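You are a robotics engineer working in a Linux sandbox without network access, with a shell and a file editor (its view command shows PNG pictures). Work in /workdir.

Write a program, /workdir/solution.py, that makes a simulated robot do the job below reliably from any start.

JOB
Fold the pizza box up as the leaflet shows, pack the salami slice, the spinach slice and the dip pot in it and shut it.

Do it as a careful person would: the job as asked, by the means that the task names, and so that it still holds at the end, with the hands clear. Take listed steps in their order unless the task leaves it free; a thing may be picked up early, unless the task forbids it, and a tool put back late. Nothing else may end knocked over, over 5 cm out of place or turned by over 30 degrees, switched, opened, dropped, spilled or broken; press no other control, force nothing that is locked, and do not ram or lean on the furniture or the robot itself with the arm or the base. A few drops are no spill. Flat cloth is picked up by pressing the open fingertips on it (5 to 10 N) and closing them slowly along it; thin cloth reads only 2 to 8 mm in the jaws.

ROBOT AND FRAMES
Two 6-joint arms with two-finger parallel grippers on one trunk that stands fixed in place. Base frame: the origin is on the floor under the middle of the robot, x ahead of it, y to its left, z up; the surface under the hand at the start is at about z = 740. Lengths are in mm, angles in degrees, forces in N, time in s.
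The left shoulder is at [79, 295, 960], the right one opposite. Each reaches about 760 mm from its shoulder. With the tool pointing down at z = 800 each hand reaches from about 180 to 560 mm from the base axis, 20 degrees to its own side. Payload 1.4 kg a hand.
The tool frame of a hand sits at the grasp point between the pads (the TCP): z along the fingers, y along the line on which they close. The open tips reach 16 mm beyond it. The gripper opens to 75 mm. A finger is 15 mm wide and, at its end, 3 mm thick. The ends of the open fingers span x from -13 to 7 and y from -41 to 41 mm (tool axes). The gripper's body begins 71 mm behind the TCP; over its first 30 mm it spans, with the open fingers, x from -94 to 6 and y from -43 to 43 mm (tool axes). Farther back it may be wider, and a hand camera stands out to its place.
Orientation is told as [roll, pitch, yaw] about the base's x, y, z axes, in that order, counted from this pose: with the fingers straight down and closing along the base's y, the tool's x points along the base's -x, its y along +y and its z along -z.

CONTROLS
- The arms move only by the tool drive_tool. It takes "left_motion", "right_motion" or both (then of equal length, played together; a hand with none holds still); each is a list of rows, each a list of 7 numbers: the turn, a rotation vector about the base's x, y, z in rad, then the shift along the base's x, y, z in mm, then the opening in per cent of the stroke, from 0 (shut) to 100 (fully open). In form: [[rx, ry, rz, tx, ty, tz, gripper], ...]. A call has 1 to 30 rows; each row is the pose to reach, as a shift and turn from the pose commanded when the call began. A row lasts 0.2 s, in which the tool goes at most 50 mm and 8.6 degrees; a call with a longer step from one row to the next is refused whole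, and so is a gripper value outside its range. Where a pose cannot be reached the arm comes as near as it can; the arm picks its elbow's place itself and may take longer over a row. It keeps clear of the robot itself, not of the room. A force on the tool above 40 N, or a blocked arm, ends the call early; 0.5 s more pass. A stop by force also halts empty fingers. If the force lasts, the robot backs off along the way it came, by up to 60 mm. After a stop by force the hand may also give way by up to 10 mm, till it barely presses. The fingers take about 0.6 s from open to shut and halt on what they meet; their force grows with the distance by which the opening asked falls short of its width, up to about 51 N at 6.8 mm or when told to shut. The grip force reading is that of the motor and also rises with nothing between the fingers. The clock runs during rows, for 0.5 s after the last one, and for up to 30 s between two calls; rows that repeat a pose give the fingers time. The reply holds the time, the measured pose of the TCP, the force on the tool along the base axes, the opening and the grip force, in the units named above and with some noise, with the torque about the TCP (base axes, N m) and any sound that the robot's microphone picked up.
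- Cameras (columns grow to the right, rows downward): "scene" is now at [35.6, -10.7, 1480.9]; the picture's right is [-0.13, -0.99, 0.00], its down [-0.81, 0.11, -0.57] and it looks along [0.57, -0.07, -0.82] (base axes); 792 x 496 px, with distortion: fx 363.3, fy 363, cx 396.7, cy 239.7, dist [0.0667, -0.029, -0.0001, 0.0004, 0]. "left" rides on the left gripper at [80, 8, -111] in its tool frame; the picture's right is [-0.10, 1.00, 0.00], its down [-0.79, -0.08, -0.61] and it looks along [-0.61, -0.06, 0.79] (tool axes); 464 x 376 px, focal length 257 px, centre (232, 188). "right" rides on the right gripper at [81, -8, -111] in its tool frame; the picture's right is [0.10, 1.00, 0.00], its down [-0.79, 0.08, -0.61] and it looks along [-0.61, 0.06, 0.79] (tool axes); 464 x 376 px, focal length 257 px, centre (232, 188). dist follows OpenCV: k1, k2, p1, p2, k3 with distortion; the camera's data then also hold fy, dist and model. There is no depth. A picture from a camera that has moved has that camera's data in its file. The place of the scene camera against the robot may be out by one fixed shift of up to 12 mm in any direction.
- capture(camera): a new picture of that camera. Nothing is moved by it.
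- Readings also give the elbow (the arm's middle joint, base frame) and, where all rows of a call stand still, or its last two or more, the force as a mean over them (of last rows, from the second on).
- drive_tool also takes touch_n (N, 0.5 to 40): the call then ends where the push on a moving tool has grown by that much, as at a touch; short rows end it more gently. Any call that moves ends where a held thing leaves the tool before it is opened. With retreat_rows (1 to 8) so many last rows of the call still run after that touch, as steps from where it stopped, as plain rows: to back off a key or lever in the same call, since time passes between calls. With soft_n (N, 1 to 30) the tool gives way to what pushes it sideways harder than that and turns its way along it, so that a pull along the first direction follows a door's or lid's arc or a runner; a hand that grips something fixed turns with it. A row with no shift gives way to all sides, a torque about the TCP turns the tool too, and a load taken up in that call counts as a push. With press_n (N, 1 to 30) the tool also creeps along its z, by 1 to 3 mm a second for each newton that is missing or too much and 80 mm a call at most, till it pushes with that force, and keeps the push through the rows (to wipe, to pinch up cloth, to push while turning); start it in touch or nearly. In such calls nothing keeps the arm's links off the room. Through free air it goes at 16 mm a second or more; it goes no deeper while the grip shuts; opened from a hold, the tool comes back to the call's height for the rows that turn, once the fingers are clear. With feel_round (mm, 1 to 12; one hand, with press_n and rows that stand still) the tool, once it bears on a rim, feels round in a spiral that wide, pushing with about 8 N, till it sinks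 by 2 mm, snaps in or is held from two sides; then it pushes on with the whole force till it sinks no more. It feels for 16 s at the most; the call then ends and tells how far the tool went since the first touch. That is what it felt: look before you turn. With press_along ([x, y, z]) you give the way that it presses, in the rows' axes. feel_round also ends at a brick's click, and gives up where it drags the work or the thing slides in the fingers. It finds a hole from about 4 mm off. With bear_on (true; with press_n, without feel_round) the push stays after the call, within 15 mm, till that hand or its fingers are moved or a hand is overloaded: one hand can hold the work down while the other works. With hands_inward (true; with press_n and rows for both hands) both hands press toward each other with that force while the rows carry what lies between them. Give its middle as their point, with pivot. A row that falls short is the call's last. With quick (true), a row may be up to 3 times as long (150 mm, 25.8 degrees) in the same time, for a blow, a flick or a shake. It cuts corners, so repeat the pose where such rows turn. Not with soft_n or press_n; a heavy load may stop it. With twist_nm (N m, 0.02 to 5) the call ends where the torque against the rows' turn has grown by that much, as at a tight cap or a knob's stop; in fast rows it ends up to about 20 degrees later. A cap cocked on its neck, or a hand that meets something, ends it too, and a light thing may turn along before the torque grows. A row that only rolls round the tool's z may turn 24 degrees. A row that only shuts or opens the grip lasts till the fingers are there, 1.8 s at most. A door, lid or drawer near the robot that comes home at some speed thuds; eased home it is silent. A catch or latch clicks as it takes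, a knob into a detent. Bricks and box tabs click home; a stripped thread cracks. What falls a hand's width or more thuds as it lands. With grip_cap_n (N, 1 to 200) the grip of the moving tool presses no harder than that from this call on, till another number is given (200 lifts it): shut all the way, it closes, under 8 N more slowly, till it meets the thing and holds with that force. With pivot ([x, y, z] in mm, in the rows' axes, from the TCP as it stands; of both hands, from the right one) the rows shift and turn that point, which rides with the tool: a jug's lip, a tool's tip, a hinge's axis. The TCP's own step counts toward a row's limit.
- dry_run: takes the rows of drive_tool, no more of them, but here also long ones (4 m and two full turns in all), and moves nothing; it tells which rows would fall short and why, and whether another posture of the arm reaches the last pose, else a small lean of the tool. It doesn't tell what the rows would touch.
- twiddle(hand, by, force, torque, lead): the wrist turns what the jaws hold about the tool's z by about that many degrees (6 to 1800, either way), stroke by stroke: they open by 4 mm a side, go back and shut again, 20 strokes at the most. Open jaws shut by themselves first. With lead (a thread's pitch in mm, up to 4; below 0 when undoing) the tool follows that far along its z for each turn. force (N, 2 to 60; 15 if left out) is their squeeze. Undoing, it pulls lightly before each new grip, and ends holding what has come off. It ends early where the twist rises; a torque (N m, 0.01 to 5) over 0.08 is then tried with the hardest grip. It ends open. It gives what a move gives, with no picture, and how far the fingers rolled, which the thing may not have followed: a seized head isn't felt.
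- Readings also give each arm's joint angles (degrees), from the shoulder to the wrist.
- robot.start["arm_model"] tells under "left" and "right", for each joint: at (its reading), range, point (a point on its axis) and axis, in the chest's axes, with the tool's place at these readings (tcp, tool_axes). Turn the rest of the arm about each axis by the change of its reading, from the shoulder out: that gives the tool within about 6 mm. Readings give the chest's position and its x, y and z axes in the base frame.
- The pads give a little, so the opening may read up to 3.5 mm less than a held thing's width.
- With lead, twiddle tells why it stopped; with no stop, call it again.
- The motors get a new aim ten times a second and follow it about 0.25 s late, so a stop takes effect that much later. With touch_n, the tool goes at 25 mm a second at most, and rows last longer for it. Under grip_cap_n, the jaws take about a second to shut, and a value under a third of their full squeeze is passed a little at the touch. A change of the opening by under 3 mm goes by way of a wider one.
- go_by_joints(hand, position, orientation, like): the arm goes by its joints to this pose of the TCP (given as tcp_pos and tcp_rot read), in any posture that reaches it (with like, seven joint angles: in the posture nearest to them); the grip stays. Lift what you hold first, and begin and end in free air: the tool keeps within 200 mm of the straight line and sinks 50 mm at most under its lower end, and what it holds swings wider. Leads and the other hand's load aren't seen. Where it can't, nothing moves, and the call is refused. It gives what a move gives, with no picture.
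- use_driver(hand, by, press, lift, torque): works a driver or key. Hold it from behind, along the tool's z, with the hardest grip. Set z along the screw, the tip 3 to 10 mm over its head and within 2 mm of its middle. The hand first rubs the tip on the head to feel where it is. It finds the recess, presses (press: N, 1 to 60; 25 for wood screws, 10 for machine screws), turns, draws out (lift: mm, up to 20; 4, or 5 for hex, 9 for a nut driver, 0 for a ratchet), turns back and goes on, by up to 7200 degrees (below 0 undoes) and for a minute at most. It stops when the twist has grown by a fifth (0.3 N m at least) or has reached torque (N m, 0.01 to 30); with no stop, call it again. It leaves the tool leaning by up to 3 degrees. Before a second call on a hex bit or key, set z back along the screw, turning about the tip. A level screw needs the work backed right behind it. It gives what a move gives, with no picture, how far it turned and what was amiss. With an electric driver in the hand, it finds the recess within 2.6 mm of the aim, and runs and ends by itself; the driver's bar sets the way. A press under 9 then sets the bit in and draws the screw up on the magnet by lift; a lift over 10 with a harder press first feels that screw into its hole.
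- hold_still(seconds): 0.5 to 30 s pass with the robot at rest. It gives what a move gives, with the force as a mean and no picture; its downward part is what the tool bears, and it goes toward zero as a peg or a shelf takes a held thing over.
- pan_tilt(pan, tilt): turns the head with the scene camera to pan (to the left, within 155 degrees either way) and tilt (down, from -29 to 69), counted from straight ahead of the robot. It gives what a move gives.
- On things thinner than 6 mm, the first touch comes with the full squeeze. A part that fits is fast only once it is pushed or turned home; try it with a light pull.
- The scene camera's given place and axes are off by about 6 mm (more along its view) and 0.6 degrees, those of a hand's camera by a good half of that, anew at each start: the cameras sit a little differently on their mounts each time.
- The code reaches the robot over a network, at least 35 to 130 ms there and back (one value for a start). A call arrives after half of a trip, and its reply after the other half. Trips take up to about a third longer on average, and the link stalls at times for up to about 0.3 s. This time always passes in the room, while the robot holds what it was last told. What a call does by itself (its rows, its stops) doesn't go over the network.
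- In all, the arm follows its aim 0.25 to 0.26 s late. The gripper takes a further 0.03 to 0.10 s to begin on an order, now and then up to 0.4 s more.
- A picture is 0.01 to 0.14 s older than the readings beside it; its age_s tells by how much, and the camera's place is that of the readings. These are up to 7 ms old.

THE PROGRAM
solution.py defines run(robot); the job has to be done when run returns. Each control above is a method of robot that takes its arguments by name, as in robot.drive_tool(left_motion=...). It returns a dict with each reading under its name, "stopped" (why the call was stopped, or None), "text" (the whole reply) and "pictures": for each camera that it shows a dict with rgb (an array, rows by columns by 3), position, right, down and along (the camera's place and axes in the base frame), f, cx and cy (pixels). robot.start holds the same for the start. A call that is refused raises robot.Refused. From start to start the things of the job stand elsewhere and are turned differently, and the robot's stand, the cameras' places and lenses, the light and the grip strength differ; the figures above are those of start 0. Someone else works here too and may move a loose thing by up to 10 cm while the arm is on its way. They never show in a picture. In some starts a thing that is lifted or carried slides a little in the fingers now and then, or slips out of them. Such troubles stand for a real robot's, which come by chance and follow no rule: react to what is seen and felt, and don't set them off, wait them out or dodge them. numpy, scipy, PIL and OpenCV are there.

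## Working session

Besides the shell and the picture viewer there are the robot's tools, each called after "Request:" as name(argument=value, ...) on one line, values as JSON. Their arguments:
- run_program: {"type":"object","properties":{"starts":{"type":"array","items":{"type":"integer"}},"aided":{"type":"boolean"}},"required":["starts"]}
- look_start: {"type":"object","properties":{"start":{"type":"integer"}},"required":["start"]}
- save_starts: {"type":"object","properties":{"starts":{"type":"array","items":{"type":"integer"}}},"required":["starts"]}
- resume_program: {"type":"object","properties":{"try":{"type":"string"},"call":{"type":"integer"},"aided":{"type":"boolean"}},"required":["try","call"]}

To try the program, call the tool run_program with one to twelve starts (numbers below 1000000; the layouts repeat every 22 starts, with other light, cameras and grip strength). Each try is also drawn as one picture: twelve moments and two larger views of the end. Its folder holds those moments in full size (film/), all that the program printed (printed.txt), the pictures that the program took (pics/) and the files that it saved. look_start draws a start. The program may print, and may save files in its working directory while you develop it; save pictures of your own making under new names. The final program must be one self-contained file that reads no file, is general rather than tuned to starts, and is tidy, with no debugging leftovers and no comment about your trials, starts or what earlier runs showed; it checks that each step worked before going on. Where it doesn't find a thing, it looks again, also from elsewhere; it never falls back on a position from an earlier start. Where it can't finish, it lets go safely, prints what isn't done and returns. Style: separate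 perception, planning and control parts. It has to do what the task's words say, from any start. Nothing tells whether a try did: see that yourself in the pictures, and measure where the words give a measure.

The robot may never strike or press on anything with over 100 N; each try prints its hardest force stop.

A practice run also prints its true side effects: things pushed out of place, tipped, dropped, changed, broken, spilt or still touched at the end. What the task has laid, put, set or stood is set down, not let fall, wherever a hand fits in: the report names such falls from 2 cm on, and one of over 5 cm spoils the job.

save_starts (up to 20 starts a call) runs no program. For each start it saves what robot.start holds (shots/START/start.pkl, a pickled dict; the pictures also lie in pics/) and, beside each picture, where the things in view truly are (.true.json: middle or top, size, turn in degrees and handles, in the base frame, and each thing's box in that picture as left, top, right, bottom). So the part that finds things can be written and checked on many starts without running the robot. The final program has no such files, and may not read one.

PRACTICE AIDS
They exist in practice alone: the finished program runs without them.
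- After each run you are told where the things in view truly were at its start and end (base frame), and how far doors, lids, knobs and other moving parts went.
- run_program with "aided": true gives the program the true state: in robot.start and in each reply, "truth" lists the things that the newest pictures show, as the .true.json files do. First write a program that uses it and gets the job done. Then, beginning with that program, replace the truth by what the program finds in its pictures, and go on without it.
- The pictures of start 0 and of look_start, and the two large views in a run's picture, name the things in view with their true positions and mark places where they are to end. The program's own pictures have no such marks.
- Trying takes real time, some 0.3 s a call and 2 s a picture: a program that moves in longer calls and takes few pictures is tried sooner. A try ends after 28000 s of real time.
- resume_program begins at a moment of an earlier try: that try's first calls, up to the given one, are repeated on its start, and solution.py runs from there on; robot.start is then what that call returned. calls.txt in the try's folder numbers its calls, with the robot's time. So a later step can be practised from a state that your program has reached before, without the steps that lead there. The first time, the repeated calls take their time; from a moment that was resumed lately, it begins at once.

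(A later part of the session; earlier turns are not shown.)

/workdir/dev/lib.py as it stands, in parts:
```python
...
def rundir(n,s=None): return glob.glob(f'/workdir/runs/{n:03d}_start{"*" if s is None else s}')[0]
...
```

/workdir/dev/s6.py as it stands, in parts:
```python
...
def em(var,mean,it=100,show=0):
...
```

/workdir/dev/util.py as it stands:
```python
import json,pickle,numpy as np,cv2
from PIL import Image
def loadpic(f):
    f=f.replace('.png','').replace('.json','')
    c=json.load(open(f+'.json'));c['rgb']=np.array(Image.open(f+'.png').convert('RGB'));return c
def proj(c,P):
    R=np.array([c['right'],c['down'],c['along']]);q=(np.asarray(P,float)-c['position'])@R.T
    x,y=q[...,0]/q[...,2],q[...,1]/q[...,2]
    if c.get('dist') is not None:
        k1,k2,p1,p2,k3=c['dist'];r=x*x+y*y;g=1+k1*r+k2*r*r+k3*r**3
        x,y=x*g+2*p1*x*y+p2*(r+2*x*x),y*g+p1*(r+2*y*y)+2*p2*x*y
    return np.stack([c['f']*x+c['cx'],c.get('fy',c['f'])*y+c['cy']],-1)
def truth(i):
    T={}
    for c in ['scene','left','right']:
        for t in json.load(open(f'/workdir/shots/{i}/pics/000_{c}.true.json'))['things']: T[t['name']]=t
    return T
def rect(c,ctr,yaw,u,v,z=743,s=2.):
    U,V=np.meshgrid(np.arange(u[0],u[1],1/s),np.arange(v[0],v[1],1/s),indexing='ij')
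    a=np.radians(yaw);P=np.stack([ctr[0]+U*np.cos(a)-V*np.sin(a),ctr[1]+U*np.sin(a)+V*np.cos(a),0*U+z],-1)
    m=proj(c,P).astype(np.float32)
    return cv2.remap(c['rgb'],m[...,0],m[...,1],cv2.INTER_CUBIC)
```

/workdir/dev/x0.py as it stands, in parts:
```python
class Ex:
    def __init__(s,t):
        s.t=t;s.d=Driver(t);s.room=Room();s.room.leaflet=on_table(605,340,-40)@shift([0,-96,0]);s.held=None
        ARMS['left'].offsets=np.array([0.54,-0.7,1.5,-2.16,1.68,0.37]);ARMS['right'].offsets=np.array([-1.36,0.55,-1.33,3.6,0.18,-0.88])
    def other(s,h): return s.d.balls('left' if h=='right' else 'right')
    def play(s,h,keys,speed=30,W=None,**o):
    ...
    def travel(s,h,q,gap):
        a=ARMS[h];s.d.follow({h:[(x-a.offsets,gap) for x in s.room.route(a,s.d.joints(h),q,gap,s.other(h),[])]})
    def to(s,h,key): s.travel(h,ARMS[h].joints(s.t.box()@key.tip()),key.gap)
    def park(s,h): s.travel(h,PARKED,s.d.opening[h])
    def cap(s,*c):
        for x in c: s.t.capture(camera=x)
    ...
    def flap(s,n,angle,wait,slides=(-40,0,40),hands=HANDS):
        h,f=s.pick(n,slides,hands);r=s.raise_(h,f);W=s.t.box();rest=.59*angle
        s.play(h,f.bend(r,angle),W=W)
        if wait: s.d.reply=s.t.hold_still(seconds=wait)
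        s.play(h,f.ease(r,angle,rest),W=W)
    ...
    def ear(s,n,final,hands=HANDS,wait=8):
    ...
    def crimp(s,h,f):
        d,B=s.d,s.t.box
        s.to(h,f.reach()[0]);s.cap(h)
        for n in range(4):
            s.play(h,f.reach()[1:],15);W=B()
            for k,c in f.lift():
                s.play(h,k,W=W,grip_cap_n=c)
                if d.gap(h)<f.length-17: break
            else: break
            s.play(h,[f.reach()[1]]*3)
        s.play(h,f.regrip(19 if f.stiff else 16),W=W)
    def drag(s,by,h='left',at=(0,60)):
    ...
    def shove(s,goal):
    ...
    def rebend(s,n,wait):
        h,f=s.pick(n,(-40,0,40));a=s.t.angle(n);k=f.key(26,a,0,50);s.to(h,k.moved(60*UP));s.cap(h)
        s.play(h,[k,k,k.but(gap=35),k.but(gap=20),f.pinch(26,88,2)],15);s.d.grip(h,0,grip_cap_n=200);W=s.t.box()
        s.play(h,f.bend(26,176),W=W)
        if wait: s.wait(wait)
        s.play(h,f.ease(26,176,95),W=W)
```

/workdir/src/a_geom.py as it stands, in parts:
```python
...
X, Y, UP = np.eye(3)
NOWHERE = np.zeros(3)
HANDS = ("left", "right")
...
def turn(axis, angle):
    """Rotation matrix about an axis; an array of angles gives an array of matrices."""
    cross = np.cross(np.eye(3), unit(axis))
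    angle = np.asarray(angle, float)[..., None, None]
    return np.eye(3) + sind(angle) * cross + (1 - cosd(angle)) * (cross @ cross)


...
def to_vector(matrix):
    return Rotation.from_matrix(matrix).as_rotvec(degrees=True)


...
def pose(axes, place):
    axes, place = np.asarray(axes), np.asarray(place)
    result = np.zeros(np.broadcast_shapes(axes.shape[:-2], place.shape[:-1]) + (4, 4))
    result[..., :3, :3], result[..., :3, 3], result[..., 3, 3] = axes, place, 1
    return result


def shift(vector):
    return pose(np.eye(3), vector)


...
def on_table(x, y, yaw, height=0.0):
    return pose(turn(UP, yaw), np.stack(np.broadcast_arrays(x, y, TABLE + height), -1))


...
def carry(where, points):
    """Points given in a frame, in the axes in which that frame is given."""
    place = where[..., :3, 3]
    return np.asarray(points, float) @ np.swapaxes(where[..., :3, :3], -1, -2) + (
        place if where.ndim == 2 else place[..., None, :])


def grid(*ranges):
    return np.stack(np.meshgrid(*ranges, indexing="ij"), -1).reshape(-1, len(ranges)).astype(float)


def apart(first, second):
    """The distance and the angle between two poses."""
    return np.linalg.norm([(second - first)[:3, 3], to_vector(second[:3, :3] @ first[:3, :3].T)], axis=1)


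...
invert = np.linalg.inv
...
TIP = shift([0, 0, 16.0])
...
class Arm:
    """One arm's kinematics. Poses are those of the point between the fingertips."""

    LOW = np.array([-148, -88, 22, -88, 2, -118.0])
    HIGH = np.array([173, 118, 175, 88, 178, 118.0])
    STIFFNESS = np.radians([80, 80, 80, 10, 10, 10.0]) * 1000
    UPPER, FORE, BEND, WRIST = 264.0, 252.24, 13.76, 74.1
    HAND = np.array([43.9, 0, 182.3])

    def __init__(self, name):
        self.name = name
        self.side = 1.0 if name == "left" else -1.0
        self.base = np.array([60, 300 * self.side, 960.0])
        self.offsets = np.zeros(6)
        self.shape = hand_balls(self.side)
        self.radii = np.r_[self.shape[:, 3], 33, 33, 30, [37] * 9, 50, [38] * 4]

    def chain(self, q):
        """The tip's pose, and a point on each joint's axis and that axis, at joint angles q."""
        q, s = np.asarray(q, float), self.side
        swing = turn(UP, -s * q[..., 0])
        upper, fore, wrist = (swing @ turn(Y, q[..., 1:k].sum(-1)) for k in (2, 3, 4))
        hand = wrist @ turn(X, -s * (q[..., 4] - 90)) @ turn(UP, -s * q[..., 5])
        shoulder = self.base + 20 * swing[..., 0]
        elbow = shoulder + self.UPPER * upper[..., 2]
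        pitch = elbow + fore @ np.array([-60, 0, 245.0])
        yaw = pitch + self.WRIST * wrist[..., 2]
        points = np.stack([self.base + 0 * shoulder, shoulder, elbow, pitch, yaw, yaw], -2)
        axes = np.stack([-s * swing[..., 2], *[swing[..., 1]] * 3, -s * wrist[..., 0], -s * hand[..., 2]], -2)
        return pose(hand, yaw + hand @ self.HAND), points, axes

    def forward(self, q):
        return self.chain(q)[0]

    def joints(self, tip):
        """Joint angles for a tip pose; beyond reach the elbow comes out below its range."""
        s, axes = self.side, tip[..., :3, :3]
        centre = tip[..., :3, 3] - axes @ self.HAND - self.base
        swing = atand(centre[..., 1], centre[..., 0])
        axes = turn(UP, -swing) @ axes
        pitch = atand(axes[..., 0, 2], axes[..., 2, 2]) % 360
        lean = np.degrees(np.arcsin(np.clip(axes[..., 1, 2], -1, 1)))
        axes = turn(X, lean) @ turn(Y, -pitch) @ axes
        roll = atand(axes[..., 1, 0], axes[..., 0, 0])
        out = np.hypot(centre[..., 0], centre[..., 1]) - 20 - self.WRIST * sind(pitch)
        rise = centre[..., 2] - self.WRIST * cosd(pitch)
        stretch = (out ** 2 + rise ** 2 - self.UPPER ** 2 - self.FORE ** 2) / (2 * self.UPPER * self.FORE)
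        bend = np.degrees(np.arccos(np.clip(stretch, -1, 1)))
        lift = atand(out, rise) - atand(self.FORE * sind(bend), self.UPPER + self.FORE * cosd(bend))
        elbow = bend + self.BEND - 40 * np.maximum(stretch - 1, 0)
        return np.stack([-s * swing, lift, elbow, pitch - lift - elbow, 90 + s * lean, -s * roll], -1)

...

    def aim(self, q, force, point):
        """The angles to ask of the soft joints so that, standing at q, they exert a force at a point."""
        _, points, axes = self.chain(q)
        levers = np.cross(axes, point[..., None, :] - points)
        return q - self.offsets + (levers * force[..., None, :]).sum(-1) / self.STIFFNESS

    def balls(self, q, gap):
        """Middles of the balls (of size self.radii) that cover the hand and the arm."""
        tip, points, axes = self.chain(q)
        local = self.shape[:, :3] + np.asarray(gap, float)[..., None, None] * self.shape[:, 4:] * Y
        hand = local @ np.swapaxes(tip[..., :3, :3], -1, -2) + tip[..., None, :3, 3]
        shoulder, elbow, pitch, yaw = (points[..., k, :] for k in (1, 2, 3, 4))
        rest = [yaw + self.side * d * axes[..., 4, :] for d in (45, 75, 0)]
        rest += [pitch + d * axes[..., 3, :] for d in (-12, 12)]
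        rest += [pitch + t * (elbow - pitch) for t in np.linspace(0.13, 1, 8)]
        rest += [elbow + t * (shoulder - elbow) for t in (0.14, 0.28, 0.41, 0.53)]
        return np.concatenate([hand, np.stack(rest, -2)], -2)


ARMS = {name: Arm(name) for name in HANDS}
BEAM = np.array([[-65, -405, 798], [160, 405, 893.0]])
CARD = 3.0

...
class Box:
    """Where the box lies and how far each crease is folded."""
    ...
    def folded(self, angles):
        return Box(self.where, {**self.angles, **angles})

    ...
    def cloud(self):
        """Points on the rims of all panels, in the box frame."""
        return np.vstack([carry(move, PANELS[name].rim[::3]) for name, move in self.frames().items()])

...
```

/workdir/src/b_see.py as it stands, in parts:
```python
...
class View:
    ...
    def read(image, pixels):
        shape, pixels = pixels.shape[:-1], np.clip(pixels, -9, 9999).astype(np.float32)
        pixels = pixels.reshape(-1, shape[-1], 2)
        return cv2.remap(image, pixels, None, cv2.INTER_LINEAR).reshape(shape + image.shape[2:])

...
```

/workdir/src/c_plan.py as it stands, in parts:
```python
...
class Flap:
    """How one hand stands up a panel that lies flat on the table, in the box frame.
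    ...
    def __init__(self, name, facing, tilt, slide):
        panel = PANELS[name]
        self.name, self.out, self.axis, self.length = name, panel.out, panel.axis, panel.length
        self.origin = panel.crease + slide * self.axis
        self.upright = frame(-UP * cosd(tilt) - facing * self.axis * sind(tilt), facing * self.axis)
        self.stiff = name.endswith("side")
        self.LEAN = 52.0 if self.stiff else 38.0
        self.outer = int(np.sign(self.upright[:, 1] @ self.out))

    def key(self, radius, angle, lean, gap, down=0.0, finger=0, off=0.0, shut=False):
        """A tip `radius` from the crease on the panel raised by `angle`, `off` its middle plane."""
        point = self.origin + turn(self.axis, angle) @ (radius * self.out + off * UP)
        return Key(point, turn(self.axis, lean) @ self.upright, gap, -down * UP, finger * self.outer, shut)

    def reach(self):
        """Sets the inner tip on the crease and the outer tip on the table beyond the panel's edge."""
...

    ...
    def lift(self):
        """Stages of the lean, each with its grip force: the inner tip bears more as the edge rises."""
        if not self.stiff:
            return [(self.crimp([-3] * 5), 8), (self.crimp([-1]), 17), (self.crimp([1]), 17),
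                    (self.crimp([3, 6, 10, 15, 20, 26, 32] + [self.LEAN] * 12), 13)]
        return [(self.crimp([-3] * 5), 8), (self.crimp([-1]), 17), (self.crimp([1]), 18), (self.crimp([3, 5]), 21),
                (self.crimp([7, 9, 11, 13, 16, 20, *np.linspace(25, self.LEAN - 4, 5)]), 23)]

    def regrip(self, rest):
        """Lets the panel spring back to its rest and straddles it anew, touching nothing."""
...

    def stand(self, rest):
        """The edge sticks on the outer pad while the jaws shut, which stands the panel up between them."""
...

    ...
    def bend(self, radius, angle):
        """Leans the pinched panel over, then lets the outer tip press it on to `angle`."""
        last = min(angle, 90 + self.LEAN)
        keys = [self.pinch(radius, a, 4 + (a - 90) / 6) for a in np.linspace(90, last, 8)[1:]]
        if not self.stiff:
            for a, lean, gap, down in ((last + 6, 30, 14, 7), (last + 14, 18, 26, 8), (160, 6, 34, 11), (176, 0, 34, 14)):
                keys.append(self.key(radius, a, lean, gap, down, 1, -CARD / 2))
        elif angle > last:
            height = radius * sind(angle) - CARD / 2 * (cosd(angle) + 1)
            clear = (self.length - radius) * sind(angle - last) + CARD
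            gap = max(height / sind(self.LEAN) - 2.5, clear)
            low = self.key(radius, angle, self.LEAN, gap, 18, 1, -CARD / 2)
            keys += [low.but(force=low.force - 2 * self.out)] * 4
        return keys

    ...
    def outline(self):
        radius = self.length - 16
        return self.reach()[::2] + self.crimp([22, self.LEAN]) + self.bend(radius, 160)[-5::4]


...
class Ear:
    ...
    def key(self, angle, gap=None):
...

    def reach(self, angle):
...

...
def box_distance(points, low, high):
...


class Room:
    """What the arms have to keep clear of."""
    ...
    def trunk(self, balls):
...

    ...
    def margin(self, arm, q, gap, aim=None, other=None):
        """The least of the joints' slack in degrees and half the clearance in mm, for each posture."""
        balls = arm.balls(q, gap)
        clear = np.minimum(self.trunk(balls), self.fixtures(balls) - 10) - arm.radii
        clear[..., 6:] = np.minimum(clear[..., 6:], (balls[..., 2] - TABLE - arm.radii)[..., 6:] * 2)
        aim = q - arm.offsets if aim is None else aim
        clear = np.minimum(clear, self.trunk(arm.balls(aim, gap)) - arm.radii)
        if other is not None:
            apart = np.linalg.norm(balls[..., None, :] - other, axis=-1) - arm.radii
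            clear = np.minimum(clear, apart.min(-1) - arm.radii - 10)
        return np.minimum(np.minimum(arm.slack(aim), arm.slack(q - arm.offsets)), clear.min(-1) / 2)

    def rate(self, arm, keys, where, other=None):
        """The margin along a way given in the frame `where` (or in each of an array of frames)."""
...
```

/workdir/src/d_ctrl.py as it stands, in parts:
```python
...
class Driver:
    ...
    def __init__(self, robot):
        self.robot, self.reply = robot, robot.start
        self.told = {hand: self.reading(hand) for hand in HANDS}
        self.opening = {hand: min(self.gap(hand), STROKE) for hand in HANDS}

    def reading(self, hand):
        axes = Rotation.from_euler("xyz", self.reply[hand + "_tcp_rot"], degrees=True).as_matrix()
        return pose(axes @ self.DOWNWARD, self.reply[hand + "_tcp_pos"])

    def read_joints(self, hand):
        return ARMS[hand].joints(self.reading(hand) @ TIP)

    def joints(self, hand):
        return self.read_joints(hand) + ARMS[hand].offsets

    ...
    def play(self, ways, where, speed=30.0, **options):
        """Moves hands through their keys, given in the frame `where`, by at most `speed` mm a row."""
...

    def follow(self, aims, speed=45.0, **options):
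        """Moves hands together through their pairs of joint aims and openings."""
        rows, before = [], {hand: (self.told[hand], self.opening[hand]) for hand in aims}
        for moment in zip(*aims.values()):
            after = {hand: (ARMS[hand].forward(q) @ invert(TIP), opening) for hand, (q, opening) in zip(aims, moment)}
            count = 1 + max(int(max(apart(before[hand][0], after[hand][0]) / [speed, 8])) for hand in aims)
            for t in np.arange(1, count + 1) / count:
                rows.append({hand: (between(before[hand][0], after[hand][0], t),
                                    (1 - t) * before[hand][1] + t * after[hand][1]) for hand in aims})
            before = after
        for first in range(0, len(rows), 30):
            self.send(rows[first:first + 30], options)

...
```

```bash
cd /workdir; python3 - <<'E'
import re
s=open('src/a_geom.py').read()
s=s.replace('''    HAND = np.array([43.9, 0, 182.3])

''','''    HAND = np.array([43.9, 0, 182.3])
    WEIGHT_AT = np.array([[-44, 0, -130.0]])
    ERROR_SPREADS = np.array([0.45, 0.4, 0.5, 2.7, 1.6, 1.6, 2, 1.5, 1.5, 0.25, 0.2, 0.25, 0.3, 0.3, 0.3])
    STAND_SHIFTS = np.array([[5.1, 1, 4.6, 4, -0.9, -0.3], [1.4, 1.4, -0.2, 0, -2, 0.7], [-1.7, -1.6, -0.2, -0.4, 0.5, 0.1]])

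''')
s=s.replace('''        self.offsets = np.zeros(6)
        self.shape''','''        self.offsets, self.flex, self.stand = np.zeros(6), np.zeros(6), shift(self.base)
        self.shape''')
s=s.replace('''    def chain(self, q):''','''    def calibrate(self, errors):
        """Takes in how the real arm differs from what its motors tell: six joint offsets, a shift
        and a tilt of its stand (the shift goes with the offsets), and the wrist's sag."""
        self.offsets = errors[:6]
        moved = self.STAND_SHIFTS @ self.offsets * [1, self.side, 1] + errors[6:9] - 2.4 * UP
        self.stand = pose(turn(Y, errors[9] - 1.07), self.base + moved)
        self.flex = np.array([0, 0.13, 0.12, 0.65 + errors[10], 1.1 + errors[11], 0]) / 100

    def chain(self, q):''')
s=s.replace('''        swing = turn(UP, -s * q[..., 0])
''','''        swing = self.stand[:3, :3] @ turn(UP, -s * q[..., 0])
''')
s=s.replace("shoulder = self.base + 20","shoulder = self.stand[:3, 3] + 20").replace("[self.base + 0 * shoulder,","[self.stand[:3, 3] + 0 * shoulder,")
s=s.replace('''        s, axes = self.side, tip[..., :3, :3]
        centre = tip[..., :3, 3] - axes @ self.HAND - self.base
''','''        tip = invert(self.stand) @ tip
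        s, axes = self.side, tip[..., :3, :3]
        centre = tip[..., :3, 3] - axes @ self.HAND
''')
a=s.index('    def aim(self, q, force, point):');b=s.index('    def balls(self, q, gap):')
s=s[:a]+'''    def aim(self, q, force=NOWHERE, point=NOWHERE):
        """The angles to ask of the motors so that the soft joints stand at q and exert a force at a point."""
        tip, points, axes = self.chain(q)
        sag = -self.flex * np.cross(axes, carry(tip, self.WEIGHT_AT) - points)[..., 2]
        levers = np.cross(axes, point[..., None, :] - points)
        return q - self.offsets - sag + (levers * force[..., None, :]).sum(-1) / self.STIFFNESS

    def from_motors(self, angles):
        q = angles + self.offsets
        return q + angles - self.aim(q)

'''+s[b:]
s=s.replace('''ARMS = {name: Arm(name) for name in HANDS}
''','''ARMS = {name: Arm(name) for name in HANDS}
IDEAL_ARMS = {name: Arm(name) for name in HANDS}
''')
open('src/a_geom.py','w').write(s)
s=open('src/c_plan.py').read()
s=s.replace('''        aim = q - arm.offsets if aim is None else aim
        clear = np.minimum(clear, self.trunk(arm.balls(aim, gap)) - arm.radii)''','''        aim = arm.aim(q) if aim is None else aim
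        clear = np.minimum(clear, self.trunk(IDEAL_ARMS[arm.name].balls(aim, gap)) - arm.radii)''')
s=s.replace("self.LEAN = 52.0 if self.stiff else 38.0","self.LEAN = 52.0")
s=s.replace("[3, 6, 10, 15, 20, 26, 32] + [self.LEAN] * 12","[3, 6, 10, 15, 20, 26, 32, 38] + [44] * 8")
s=s.replace("((last + 6, 30, 14, 7), (last + 14, 18, 26, 8), (160, 6, 34, 11), (176, 0, 34, 14))","((150, 44, 14, 7), (158, 30, 24, 9), (168, 14, 32, 12), (176, 2, 34, 14))")
open('src/c_plan.py','w').write(s)
s=open('src/d_ctrl.py').read()
s=s.replace('''        return ARMS[hand].joints(self.reading(hand) @ TIP)''','''        return IDEAL_ARMS[hand].joints(self.reading(hand) @ TIP)''')
s=s.replace("return self.read_joints(hand) + ARMS[hand].offsets","return ARMS[hand].from_motors(self.read_joints(hand))")
s=s.replace("after = {hand: (ARMS[hand].forward(q) @ invert(TIP), opening) for hand, (q, opening) in zip(aims, moment)}","after = {hand: (IDEAL_ARMS[hand].forward(q + self.trim[hand]) @ invert(TIP), opening)\n                     for hand, (q, opening) in zip(aims, moment)}")
s=s.replace('''STROKE) for hand in HANDS}

''','''STROKE) for hand in HANDS}
        self.trim = {hand: np.zeros(6) for hand in HANDS}

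''',1)
s=s.replace('''    def follow(self''','''    def settle(self, hand, key, where, within=1.0):
        """In free air, trims the aims until the hand, which friction holds back, stands at the key."""
        arm, goal = ARMS[hand], where @ key.tip()
        for _ in range(4):
            if max(apart(self.tip(hand), goal) / [within, 0.5 * within]) < 1:
                break
            self.trim[hand] = np.clip(self.trim[hand] + arm.joints(goal) - self.joints(hand), -1.5, 1.5)
            self.play({hand: [key]}, where)

    def follow(self''')
open('src/d_ctrl.py','w').write(s)
E
sed -n '/def bend/,/def outline/p' src/c_plan.py | head -5; cd dev; python3 - <<'E'
exec(open('s6.py').read().split("em('off mr mt base tilt grav'")[0])
Xs=em('off mr mt base tilt','grav tilt base')
for x,s in zip(Xs[:2],(1,-1)): print(np.r_[x[:6],x[12:15]-Arm.STAND_SHIFTS@x[:6]*[1,s,1]+[0,0,2.4],x[28]+1.07,0,0,x[6:9]].round(2).tolist())
E
./lg 47 | tail -22; cat x3.py
```

```text
    def bend(self, radius, angle):
        """Leans the pinched panel over, then lets the outer tip press it on to `angle`."""
        last = min(angle, 90 + self.LEAN)
        keys = [self.pinch(radius, a, 4 + (a - 90) / 6) for a in np.linspace(90, last, 8)[1:]]
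        if not self.stiff:
off mr mt base tilt | grav tilt base ll 2689 
 mu [ 3.06  0.22 -2.88  0.    0.06  0.06  0.68  1.13  0.    0.09 -1.09] 
 sp [ 0.34  0.21  0.35  2.61  1.32  1.45  0.22  0.25  0.25  0.35  0.14  1.13 10.76  3.01  2.03  0.08  0.24]
[0.22, 0.38, -0.12, -1.37, 1.27, -0.15, 0.85, -0.62, 1.34, -0.23, 0.0, 0.0, 0.09, -0.04, -0.01]
[0.07, -0.1, -0.08, 2.73, 0.15, 0.45, 0.5, -0.39, -1.57, 0.12, 0.0, 0.0, -0.3, -0.14, 0.18]
14 l g48/0 F-2,2,15 @109,250,-1
15 l g42/10 F2,0,15 @106,250,-1 pb=397,-8,16
16 l g42/14 F5,-1,15 @104,249,0 rlw=2
17 l g41/14 F4,0,16 @104,249,0 rlw=4
18 l g0/18 F1,0,11 @85,253,0 rlw=8
19 l g48/0 F-2,0,0 @109,254,9
20 l g48/0 F-2,0,16 @110,251,-2
21 l g39/6 F0,0,16 @108,251,-1
22 l g39/14 F5,0,16 @106,250,0 rlw=10
23 l g39/13 F4,-2,15 @106,250,0 rlw=11
24 l g37/14 F1,0,17 @100,253,12 rlw=48
25 l g59/0 F-5,2,1 @112,252,7 pb=396,-9,16 rlw=23
26 l g2/51 F-1,1,3 @91,251,26 pb=394,-10,16 rlw=83
27 l g2/51 F-1,1,2 @91,251,26
28 l g14/3 F3,1,8 @66,251,10 rlw=135
29 rlw=137
30 l g48/0 F-2,4,-1 @92,251,66 pb=386,-12,17 rlw=81
left lid wing -1.0 left [1, 0, 0]
32 l g48/0 F2,-2,0 @-106,250,77
34 l g48/0 F0,1,0 @-107,252,66 left hand out of reach, approached as far as the arm can: row 2 (row 2: the arm would meet the robot's body; short by 17.0 mm and 0.0 degrees)
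TROUBLE a move ended early: out of reach

def main(t):
    e=Ex(t);d=e.d
    for h in HANDS: ARMS[h].offsets*=0
    np.set_printoptions(precision=2,suppress=True,linewidth=200)
    rng=np.random.default_rng(0);D=[]
    for h in HANDS: e.park(h)
    for h in HANDS:
        for q0 in([0,10,105,55,90,0],[-5,28,75,40,90,0]):
            q0=np.array(q0,float)
            if h=='left':q0[0]+=25
            d.follow(h,[(q0,40)])
            for k in range(9):
                s=rng.choice([-1,1],6) if k%2==0 else -s
                w=np.array([1.5,1.5,1.5,3,3,3])*s
                if k<4: way=[q0-w]*2+list(np.linspace(q0-w,q0,6))
                elif k<6: way=[q0-w]*3+[q0]
                else: way=[q0+w*a for a in(1,1,-.75,-.75,.55,.55,-.4,-.4,.25,.25,-.15,-.15,0)]
                d.follow(h,[(q,40) for q in way]);err=d.read_joints(h)-q0
                t.say('E',h,k,s,err,np.array(d.reply[h+'_wrist_force']));D.append((h,q0,k,s,err))
        e.park(h)
    pickle.dump(D,open('fr.pkl','wb'))
```

```bash
cd /workdir/dev; python3 - <<'E'
s=open('x0.py').read()
a=s.index("        ARMS['left'].offsets");b=s.index("    def other")
s=s[:a]+"""        ARMS['left'].calibrate(np.array([0.22, 0.38, -0.12, -1.37, 1.27, -0.15, 0.85, -0.62, 1.34, -0.23, 0.0, 0.0]));ARMS['right'].calibrate(np.array([0.07, -0.1, -0.08, 2.73, 0.15, 0.45, 0.5, -0.39, -1.57, 0.12, 0.0, 0.0]))
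"""+s[b:]
s=s.replace("a=ARMS[h];s.d.follow({h:[(x-a.offsets,gap)","a=ARMS[h];s.d.trim[h]=np.zeros(6);s.d.follow({h:[(a.aim(x),gap)")
s=s.replace("s.play(h,f.reach()[1:],15);W=B()","s.play(h,f.reach()[1:2],15);d.settle(h,f.reach()[1],B());s.play(h,f.reach()[2:],15);W=B()")
s=s.replace("f.regrip(19 if f.stiff else 16)","f.regrip(19)")
open('x0.py','w').write(s)
E
cat > s7.py <<'E'
from lib import *
for a in ARMS.values(): a.calibrate(np.zeros(12))
r=Room();r.leaflet=on_table(605,340,-40)@shift([0,-96,0])
G=grid([395,410,425],[-40,-20,0],[5,12,19]);P=on_table(*G.T);t0=time.time();out=[]
for n in('left lid wing','right lid wing','lid flap'):
    out.append(np.max([r.rate(ARMS['left'],Flap(n,f,ti,sl).outline(),P) for f in(1,-1) for ti in(-16,-8,0,8,16) for sl in(-25,0,25)],0))
print(time.time()-t0)
bd=on_table(652,-149,-120);cl=Box(np.eye(4)).folded({'left side':90,'right side':90,'front wall':90,'wall top':90,'inner wall':90,'left front ear':90,'right front ear':90}).cloud()
d=box_distance(carry(invert(bd)@P,cl),np.array([-70,-125,-9]),np.array([70,125,99])).min(1)
print(np.c_[G,np.array(out).T,d].round().astype(int).T)
E
python3 s7.py
```

```text
0.922224760055542
[[395 395 395 395 395 395 395 395 395 410 410 410 410 410 410 410 410 410 425 425 425 425 425 425 425 425 425]
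 [-40 -40 -40 -20 -20 -20   0   0   0 -40 -40 -40 -20 -20 -20   0   0   0 -40 -40 -40 -20 -20 -20   0   0   0]
 [  5  12  19   5  12  19   5  12  19   5  12  19   5  12  19   5  12  19   5  12  19   5  12  19   5  12  19]
 [  4  12   5   3  11   5   1  10   5   1   9   9  -1   8   9  -2   7   9  -3   6  14  -6   5  14  -6   4  14]
 [ 16  16  16  13  16  15  11  13  13  12  16  16  13  14  16  10  13  16   8  16  18   9  13  16   5  10  13]
 [ 13  16  13  12  14  12   4   9  10  14  16  16   7  14  14   0  10  12  10  16  16   3  12  15  -5  11  13]
 [ 21  18  18  31  28  28  41  38  38   8   5   5  18  15  15  28  25  25  -5  -8  -8   5   2   2  15  12  12]]
```

```bash
cd /workdir/dev; cat > x1.py <<'E'
def main(t):
    e=Ex(t);d=e.d;e.cap('scene','left')
    e.park('right');e.shove(on_table(412,-18,18));e.park('right');e.cap('scene')
    e.flap('left lid wing',176,1,(-20,0,20),['left']);e.cap('left')
    e.flap('lid flap',176,3,(-25,0,25),['left']);e.cap('left')
    e.rebend('right lid wing',1);e.cap('left');e.park('left');e.cap('scene')
    e.ear('left back ear',148);e.ear('right back ear',148);e.cap('scene')
E
./mk x0 x1; python3 mock.py 47 -1 | tail -20; tail -3 ../runs/047_start2/calls.txt | cut -c1-150
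```

```text
84 ARMS CLOSE 4
shove 12.0 left [-92.02357219   0.          31.49543085]
 left lid wing -1.0 left [1, 0, 0]
 lid flap 7.0 left [-1, 0, 0]
 right lid wing 9.0 left [-1, 0, 40]
 left back ear left [(12.0, 1, 0, 0, 60), (10.0, -1, -10, 46.0, 148)]
 hold 0 [ 50. -30.   3.] 10.0
 right back ear left [(12.0, 1, 0, 0, 148)]
 hold 15 [-50. -30.   3.] 20.0
 mock done
179 481.6 s drive_tool
180 481.8 s capture
181 482.8 s drive_tool
```

Request:
resume_program(try="047_start2", call=178, aided=true)

```text
start 2: the program ran to its end; ended at 504 s after 18 calls; force stops 0; side effects: pizza box lid is still touched; picture: runs/052_start2/film.png
truly, at the start (base frame, mm): pizza box middle [393.0, 113.0, 741.0], turned 47.0 degrees; salami slice middle [577.0, -106.0, 760.0], turned -117.0 degrees; pizza box inside top [391.0, 114.0, 743.0], turned 47.0 degrees; spinach slice middle [655.0, -151.0, 760.0], turned -123.0 degrees; dip pot middle [734.0, -191.0, 762.0], turned -110.0 degrees; pizza box left front ear middle [402.0, -56.0, 741.0], turned to -0.0 degrees (shut 90.0, open 0.0); pizza box left back ear middle [225.0, 111.0, 741.0], turned to 0.0 degrees (shut 90.0, open 0.0); pizza box left side middle [313.0, 28.0, 741.0], turned to 0.0 degrees (shut 90.0, open 0.0); pizza box back wall middle [304.0, 196.0, 741.0], turned to -0.0 degrees (shut 90.0, open 0.0); pizza box left lid wing middle [144.0, 200.0, 741.0], turned to 0.0 degrees (shut 90.0, open 0.0); pizza box inner wall middle [521.0, -8.0, 741.0], turned to 0.0 degrees (shut 90.0, open 0.0); pizza box wall top middle [501.0, 10.0, 741.0], turned to -0.0 degrees (shut 90.0, open 0.0); pizza box front wall middle [481.0, 30.0, 741.0], turned to -0.0 degrees (shut 90.0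, open 0.0); pizza box lid middle [220.0, 275.0, 741.0], turned to 0.0 degrees (shut 90.0, open 0.0); pizza box right back ear middle [384.0, 280.0, 741.0], turned to 0.0 degrees (shut 90.0, open 0.0); pizza box right side middle [472.0, 197.0, 741.0], turned to 0.0 degrees (shut 90.0, open 0.0)
truly, at the end (base frame, mm): pizza box middle [409.0, -18.0, 742.0], turned 18.0 degrees; salami slice middle [577.0, -106.0, 760.0], turned -117.0 degrees; pizza box inside top [408.0, -16.0, 743.0], turned 18.0 degrees; spinach slice middle [655.0, -151.0, 760.0], turned -123.0 degrees; dip pot middle [734.0, -191.0, 762.0], turned -110.0 degrees; pizza box left lid wing middle [233.0, 178.0, 742.0], turned to 0.2 degrees (shut 90.0, open 0.0); pizza box lid middle [335.0, 208.0, 741.0], turned to 0.0 degrees (shut 90.0, open 0.0); pizza box left back ear middle [283.0, 68.0, 766.0], turned to -0.7 degrees (shut 90.0, open 0.0); pizza box lid flap middle [300.0, 314.0, 742.0], turned to 0.2 degrees (shut 90.0, open 0.0); pizza box back wall middle [371.0, 97.0, 742.0], turned to -0.1 degrees (shut 90.0, open 0.0); pizza box right lid wing middle [419.0, 239.0, 760.0], turned to 81.0 degrees (shut 90.0, open 0.0); pizza box right back ear middle [461.0, 126.0, 766.0], turned to -5.0 degrees (shut 90.0, open 0.0); pizza box left side middle [321.0, -47.0, 766.0], turned to 88.9 degrees (shut 90.0, open 0.0); pizza box right side middle [496.0, 11.0, 766.0], turned to 89.0 degrees (shut 90.0, open 0.0); pizza box inner wall middle [436.0, -103.0, 767.0], turned to 94.0 degrees (shut 90.0, open 0.0); pizza box wall top middle [438.0, -107.0, 791.0], turned to 85.1 degrees (shut 90.0, open 0.0)
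truly, parts that move: pizza box left front ear turns from 90 (shut) to 0 (open) degrees: -0 at the start, -0 to 89.6 on the way, 89.6 at the end; pizza box left back ear turns from 90 (shut) to 0 (open) degrees: 0 at the start, -0.7 to 0 on the way, -0.7 at the end; pizza box left side turns from 90 (shut) to 0 (open) degrees: 0 at the start, 0 to 89 on the way, 88.9 at the end; pizza box back wall turns from 90 (shut) to 0 (open) degrees: -0 at the start, -0.1 to -0 on the way, -0.1 at the end; pizza box left lid wing turns from 90 (shut) to 0 (open) degrees: 0 at the start, 0 to 0.2 on the way, 0.2 at the end; pizza box inner wall turns from 90 (shut) to 0 (open) degrees: 0 at the start, 0 to 94 on the way, 94 at the end; pizza box wall top turns from 90 (shut) to 0 (open) degrees: -0 at the start, -0 to 85.1 on the way, 85.1 at the end; pizza box front wall turns from 90 (shut) to 0 (open) degrees: -0 at the start, -0 to 89.4 on the way, 89.4 at the end
```

```bash
cd /workdir/dev; ./lg | grep -E "=|^[a-zA-Z/]|heard|reach"
```

```text
/workdir/runs/052_start2
0 pb=386,-12,17 rlw=81 lfe=90 ls=89 wt=85 iw=94 fw=89 rbe=-5
3 r g36/0 F0,1,-1 @-144,-255,323 rs=89
shove 12.0 left [-92.02357219   0.          31.49543085]
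5 l g2/51 F0,0,0 @-91,-1,37 pb=389,-11,17
7 l g36/0 F-1,2,-2 @-87,-1,92 pb=409,-18,18
left lid wing 6.0 left [1, 0, 0]
18 l g48/0 F1,-1,12 @-111,249,1 left hand out of reach, approached as far as the arm can: row 3 (row 3: the arm would meet the robot's body; short by 9.0 mm and 2.0 degrees)
TROUBLE a move ended early: out of reach
```

```bash
cd /workdir/dev; cat > x2.py <<'E'
def main(t):
    e=Ex(t);d=e.d;e.park('right');h='left';A=IDEAL_ARMS[h];rng=np.random.default_rng(0)
    e.travel(h,np.array([30,10,105,60,90,0.]),48)
    q=rng.uniform([0,0,60,-20,45,-110],[80,70,170,85,135,110],(100000,6));T=A.forward(q);q=q[(T[:,2,3]>735)&(T[:,2,3]<860)&(T[:,2,2]<-.7)]
    c=e.room.trunk(A.balls(q,48))-A.radii;q=q[(c.min(1)>-5)&(c.min(1)<35)][:250];D=[]
    for x in q:
        g=A.forward(x)@invert(TIP);s=d.told[h];o=t.r.dry_run(left_motion=[[*np.radians(to_vector(g[:3,:3]@s[:3,:3].T)).tolist(),*(g-s)[:3,3].tolist(),64.]]);D.append((x,o['text']))
    pickle.dump(D,open('dry.pkl','wb'))
E
./mk x0 x2; python3 mock.py 2
```

```text
mock done
```

Request:
resume_program(try="047_start2", call=178, aided=true)

```text
start 2: the program ran to its end; ended at 511 s after 252 calls; force stops 0; side effects: none; picture: runs/053_start2/film.png
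truly, at the start (base frame, mm): pizza box middle [393.0, 113.0, 741.0], turned 47.0 degrees; salami slice middle [577.0, -106.0, 760.0], turned -117.0 degrees; pizza box inside top [391.0, 114.0, 743.0], turned 47.0 degrees; spinach slice middle [655.0, -151.0, 760.0], turned -123.0 degrees; dip pot middle [734.0, -191.0, 762.0], turned -110.0 degrees; pizza box left front ear middle [402.0, -56.0, 741.0], turned to -0.0 degrees (shut 90.0, open 0.0); pizza box left back ear middle [225.0, 111.0, 741.0], turned to 0.0 degrees (shut 90.0, open 0.0); pizza box left side middle [313.0, 28.0, 741.0], turned to 0.0 degrees (shut 90.0, open 0.0); pizza box back wall middle [304.0, 196.0, 741.0], turned to -0.0 degrees (shut 90.0, open 0.0); pizza box left lid wing middle [144.0, 200.0, 741.0], turned to 0.0 degrees (shut 90.0, open 0.0); pizza box inner wall middle [521.0, -8.0, 741.0], turned to 0.0 degrees (shut 90.0, open 0.0); pizza box wall top middle [501.0, 10.0, 741.0], turned to -0.0 degrees (shut 90.0, open 0.0); pizza box front wall middle [481.0, 30.0, 741.0], turned to -0.0 degrees (shut 90.0, open 0.0); pizza box lid middle [220.0, 275.0, 741.0], turned to 0.0 degrees (shut 90.0, open 0.0); pizza box right back ear middle [384.0, 280.0, 741.0], turned to 0.0 degrees (shut 90.0, open 0.0); pizza box right side middle [472.0, 197.0, 741.0], turned to 0.0 degrees (shut 90.0, open 0.0)
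truly, at the end (base frame, mm): pizza box middle [386.0, -12.0, 742.0], turned 17.0 degrees; salami slice middle [577.0, -106.0, 760.0], turned -117.0 degrees; pizza box inside top [386.0, -11.0, 743.0], turned 17.0 degrees; spinach slice middle [655.0, -151.0, 760.0], turned -123.0 degrees; dip pot middle [734.0, -191.0, 762.0], turned -110.0 degrees; pizza box left back ear middle [263.0, 77.0, 766.0], turned to -0.7 degrees (shut 90.0, open 0.0); pizza box lid middle [318.0, 215.0, 741.0], turned to 0.0 degrees (shut 90.0, open 0.0); pizza box back wall middle [351.0, 104.0, 741.0], turned to -0.0 degrees (shut 90.0, open 0.0); pizza box right back ear middle [442.0, 130.0, 766.0], turned to -5.0 degrees (shut 90.0, open 0.0); pizza box left lid wing middle [215.0, 187.0, 742.0], turned to 0.2 degrees (shut 90.0, open 0.0); pizza box right lid wing middle [403.0, 244.0, 761.0], turned to 81.1 degrees (shut 90.0, open 0.0); pizza box left side middle [298.0, -39.0, 766.0], turned to 89.0 degrees (shut 90.0, open 0.0); pizza box lid flap middle [286.0, 322.0, 742.0], turned to 0.2 degrees (shut 90.0, open 0.0); pizza box right side middle [474.0, 14.0, 766.0], turned to 89.1 degrees (shut 90.0, open 0.0); pizza box wall top middle [413.0, -102.0, 791.0], turned to 85.1 degrees (shut 90.0, open 0.0); pizza box inner wall middle [412.0, -98.0, 767.0], turned to 94.0 degrees (shut 90.0, open 0.0)
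truly, parts that move: pizza box left front ear turns from 90 (shut) to 0 (open) degrees: -0 at the start, -0 to 89.6 on the way, 89.6 at the end; pizza box left back ear turns from 90 (shut) to 0 (open) degrees: 0 at the start, -0.7 to 0 on the way, -0.7 at the end; pizza box left side turns from 90 (shut) to 0 (open) degrees: 0 at the start, 0 to 89 on the way, 89 at the end; pizza box back wall turns from 90 (shut) to 0 (open) degrees: -0 at the start, -0 to -0 on the way, -0 at the end; pizza box left lid wing turns from 90 (shut) to 0 (open) degrees: 0 at the start, 0 to 0.2 on the way, 0.2 at the end; pizza box inner wall turns from 90 (shut) to 0 (open) degrees: 0 at the start, 0 to 94 on the way, 94 at the end; pizza box wall top turns from 90 (shut) to 0 (open) degrees: -0 at the start, -0 to 85.1 on the way, 85.1 at the end; pizza box front wall turns from 90 (shut) to 0 (open) degrees: -0 at the start, -0 to 89.4 on the way, 89.4 at the end
```

```bash
cd /workdir/dev; cat > s7.py <<'E'
from lib import *
D=pickle.load(open(rundir(53)+'/dry.pkl','rb'));A=IDEAL_ARMS['left'];r=Room()
print(D[0][1][:300],'\n',[t[:300] for _,t in D if 'body' in t][:1])
q=np.array([x for x,_ in D]);bad=np.array(['body' in t for _,t in D]);B=A.balls(q,48);c=r.trunk(B)-A.radii
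for k in np.unique(c.argmin(1)):
    m=c.argmin(1)==k;print(k,A.shape[k] if k<len(A.shape) else '',' '.join('%d%s'%(a,'*'*int(b)) for a,b in sorted(zip(c.min(1)[m],bad[m]))))
E
python3 s7.py
```

```text
every row is in reach 
 ["left hand would fall short: row 1 (row 1: the arm would meet the robot's body; short by 3.0 mm and 1.0 degrees; no clear posture reaches the last pose from here; it does with the tool turned by [-1.0, 15.0, 1.0] degrees about the base axes)"]
0 [ 0.  -1.  -8.   6.  -0.5] 0* 3 4 10 21 27 27 27
1 [ 0.   1.  -8.   6.   0.5] -3* -2* 0* 1 2 2 3 9 12 29
2 [ -9.   -3.  -26.    9.   -0.5] -4 -1*
4 [ -4.   -6.  -50.   11.   -0.5] 4 28 30
5 [ -4.    6.  -50.   11.    0.5] -4* 22
6 [-30.   -6.  -50.   13.   -0.5] -2 1 3 6
8 [ -6.  -11.  -74.   14.   -0.5] -4* -1* 9 11 14 17 24 28 29
9 [ -6.   11.  -74.   14.    0.5] 1 11 25
10 [-40.  -11.  -72.   14.   -0.5] 22
12 [-78.  -11.  -76.   15.   -0.5] 0* 0 8 9 10 16 17 20 28 28 29 30 31 31 31 34
13 [-78.   11.  -76.   15.    0.5] 18
14 [-84. -29. -96.  14.   0.] 0* 2 4 7 20
20 [ -5. -29. -96.  14.   0.] 4
24 [ -44.    0. -160.   32.    0.] 0 4 10 17
25 [ -44.    0. -192.   32.    0.] -2 1 3 7 14 22 29
26 [  88.    8. -133.   20.    0.] -4 -4 -4* -3 -2 0 0 0* 0* 0 0 0 1 1 3 5 5 6 7 7 8 8 9 10 11 11 11 11 12 13 13 14 14 15 15 18 20 20 21 21 21 22 22 22 23 23 24 24 24 24 25 25 27 27 27 30 30 30 31 31 31 32 34 34
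32  31
45  31 31 31 31 31 31 31 31 31 31 31 31 31 32 32 32 32 32 32 32 32 32 32 32 32 32 32 32 32 32 32 32 32 33 33 33 33 33 33 33 33 33 33 33 33 33 33 33 33 33 33 33 33 33 33 33 33 33 33 33 33 33 33 33 33 33 34 34 34 34 34 34 34 34 34 34 34 34 34 34 34 34 34 34 34 34 34 34 34 34 34 34 34 34 34 34 34 34 34 34 34 34 34 34 34 34 34 34 34
```

```bash
cd /workdir/dev; sed -i 's/return self.reach()\[::2\] + self.crimp(\[22, self.LEAN\]) + self.bend(radius, 160)\[-5::4\]/return self.reach()[::3] + self.reach()[2:3] + self.crimp([-1, 22, 48]) + self.bend(radius, 160)[-5::4]/' ../src/c_plan.py; ./mk x0 x1; python3 mock.py 52 8 | tail -20
```

```text
73 ARMS CLOSE -9
79 ARMS CLOSE -34
shove 12.0 left [-92.02357219   0.          31.49543085]
 left lid wing 1.0 left [1, 0, -20]
 lid flap 13.0 left [-1, 0, 0]
 right lid wing 16.0 left [-1, 0, 0]
 left back ear right [(12.0, -1, 0, 0, 148)]
 hold -3 [50. 70.  3.] 32.0
 right back ear left [(12.0, 1, 0, 0, 148)]
 hold 16 [-50. -30.   3.] 20.0
 mock done
```

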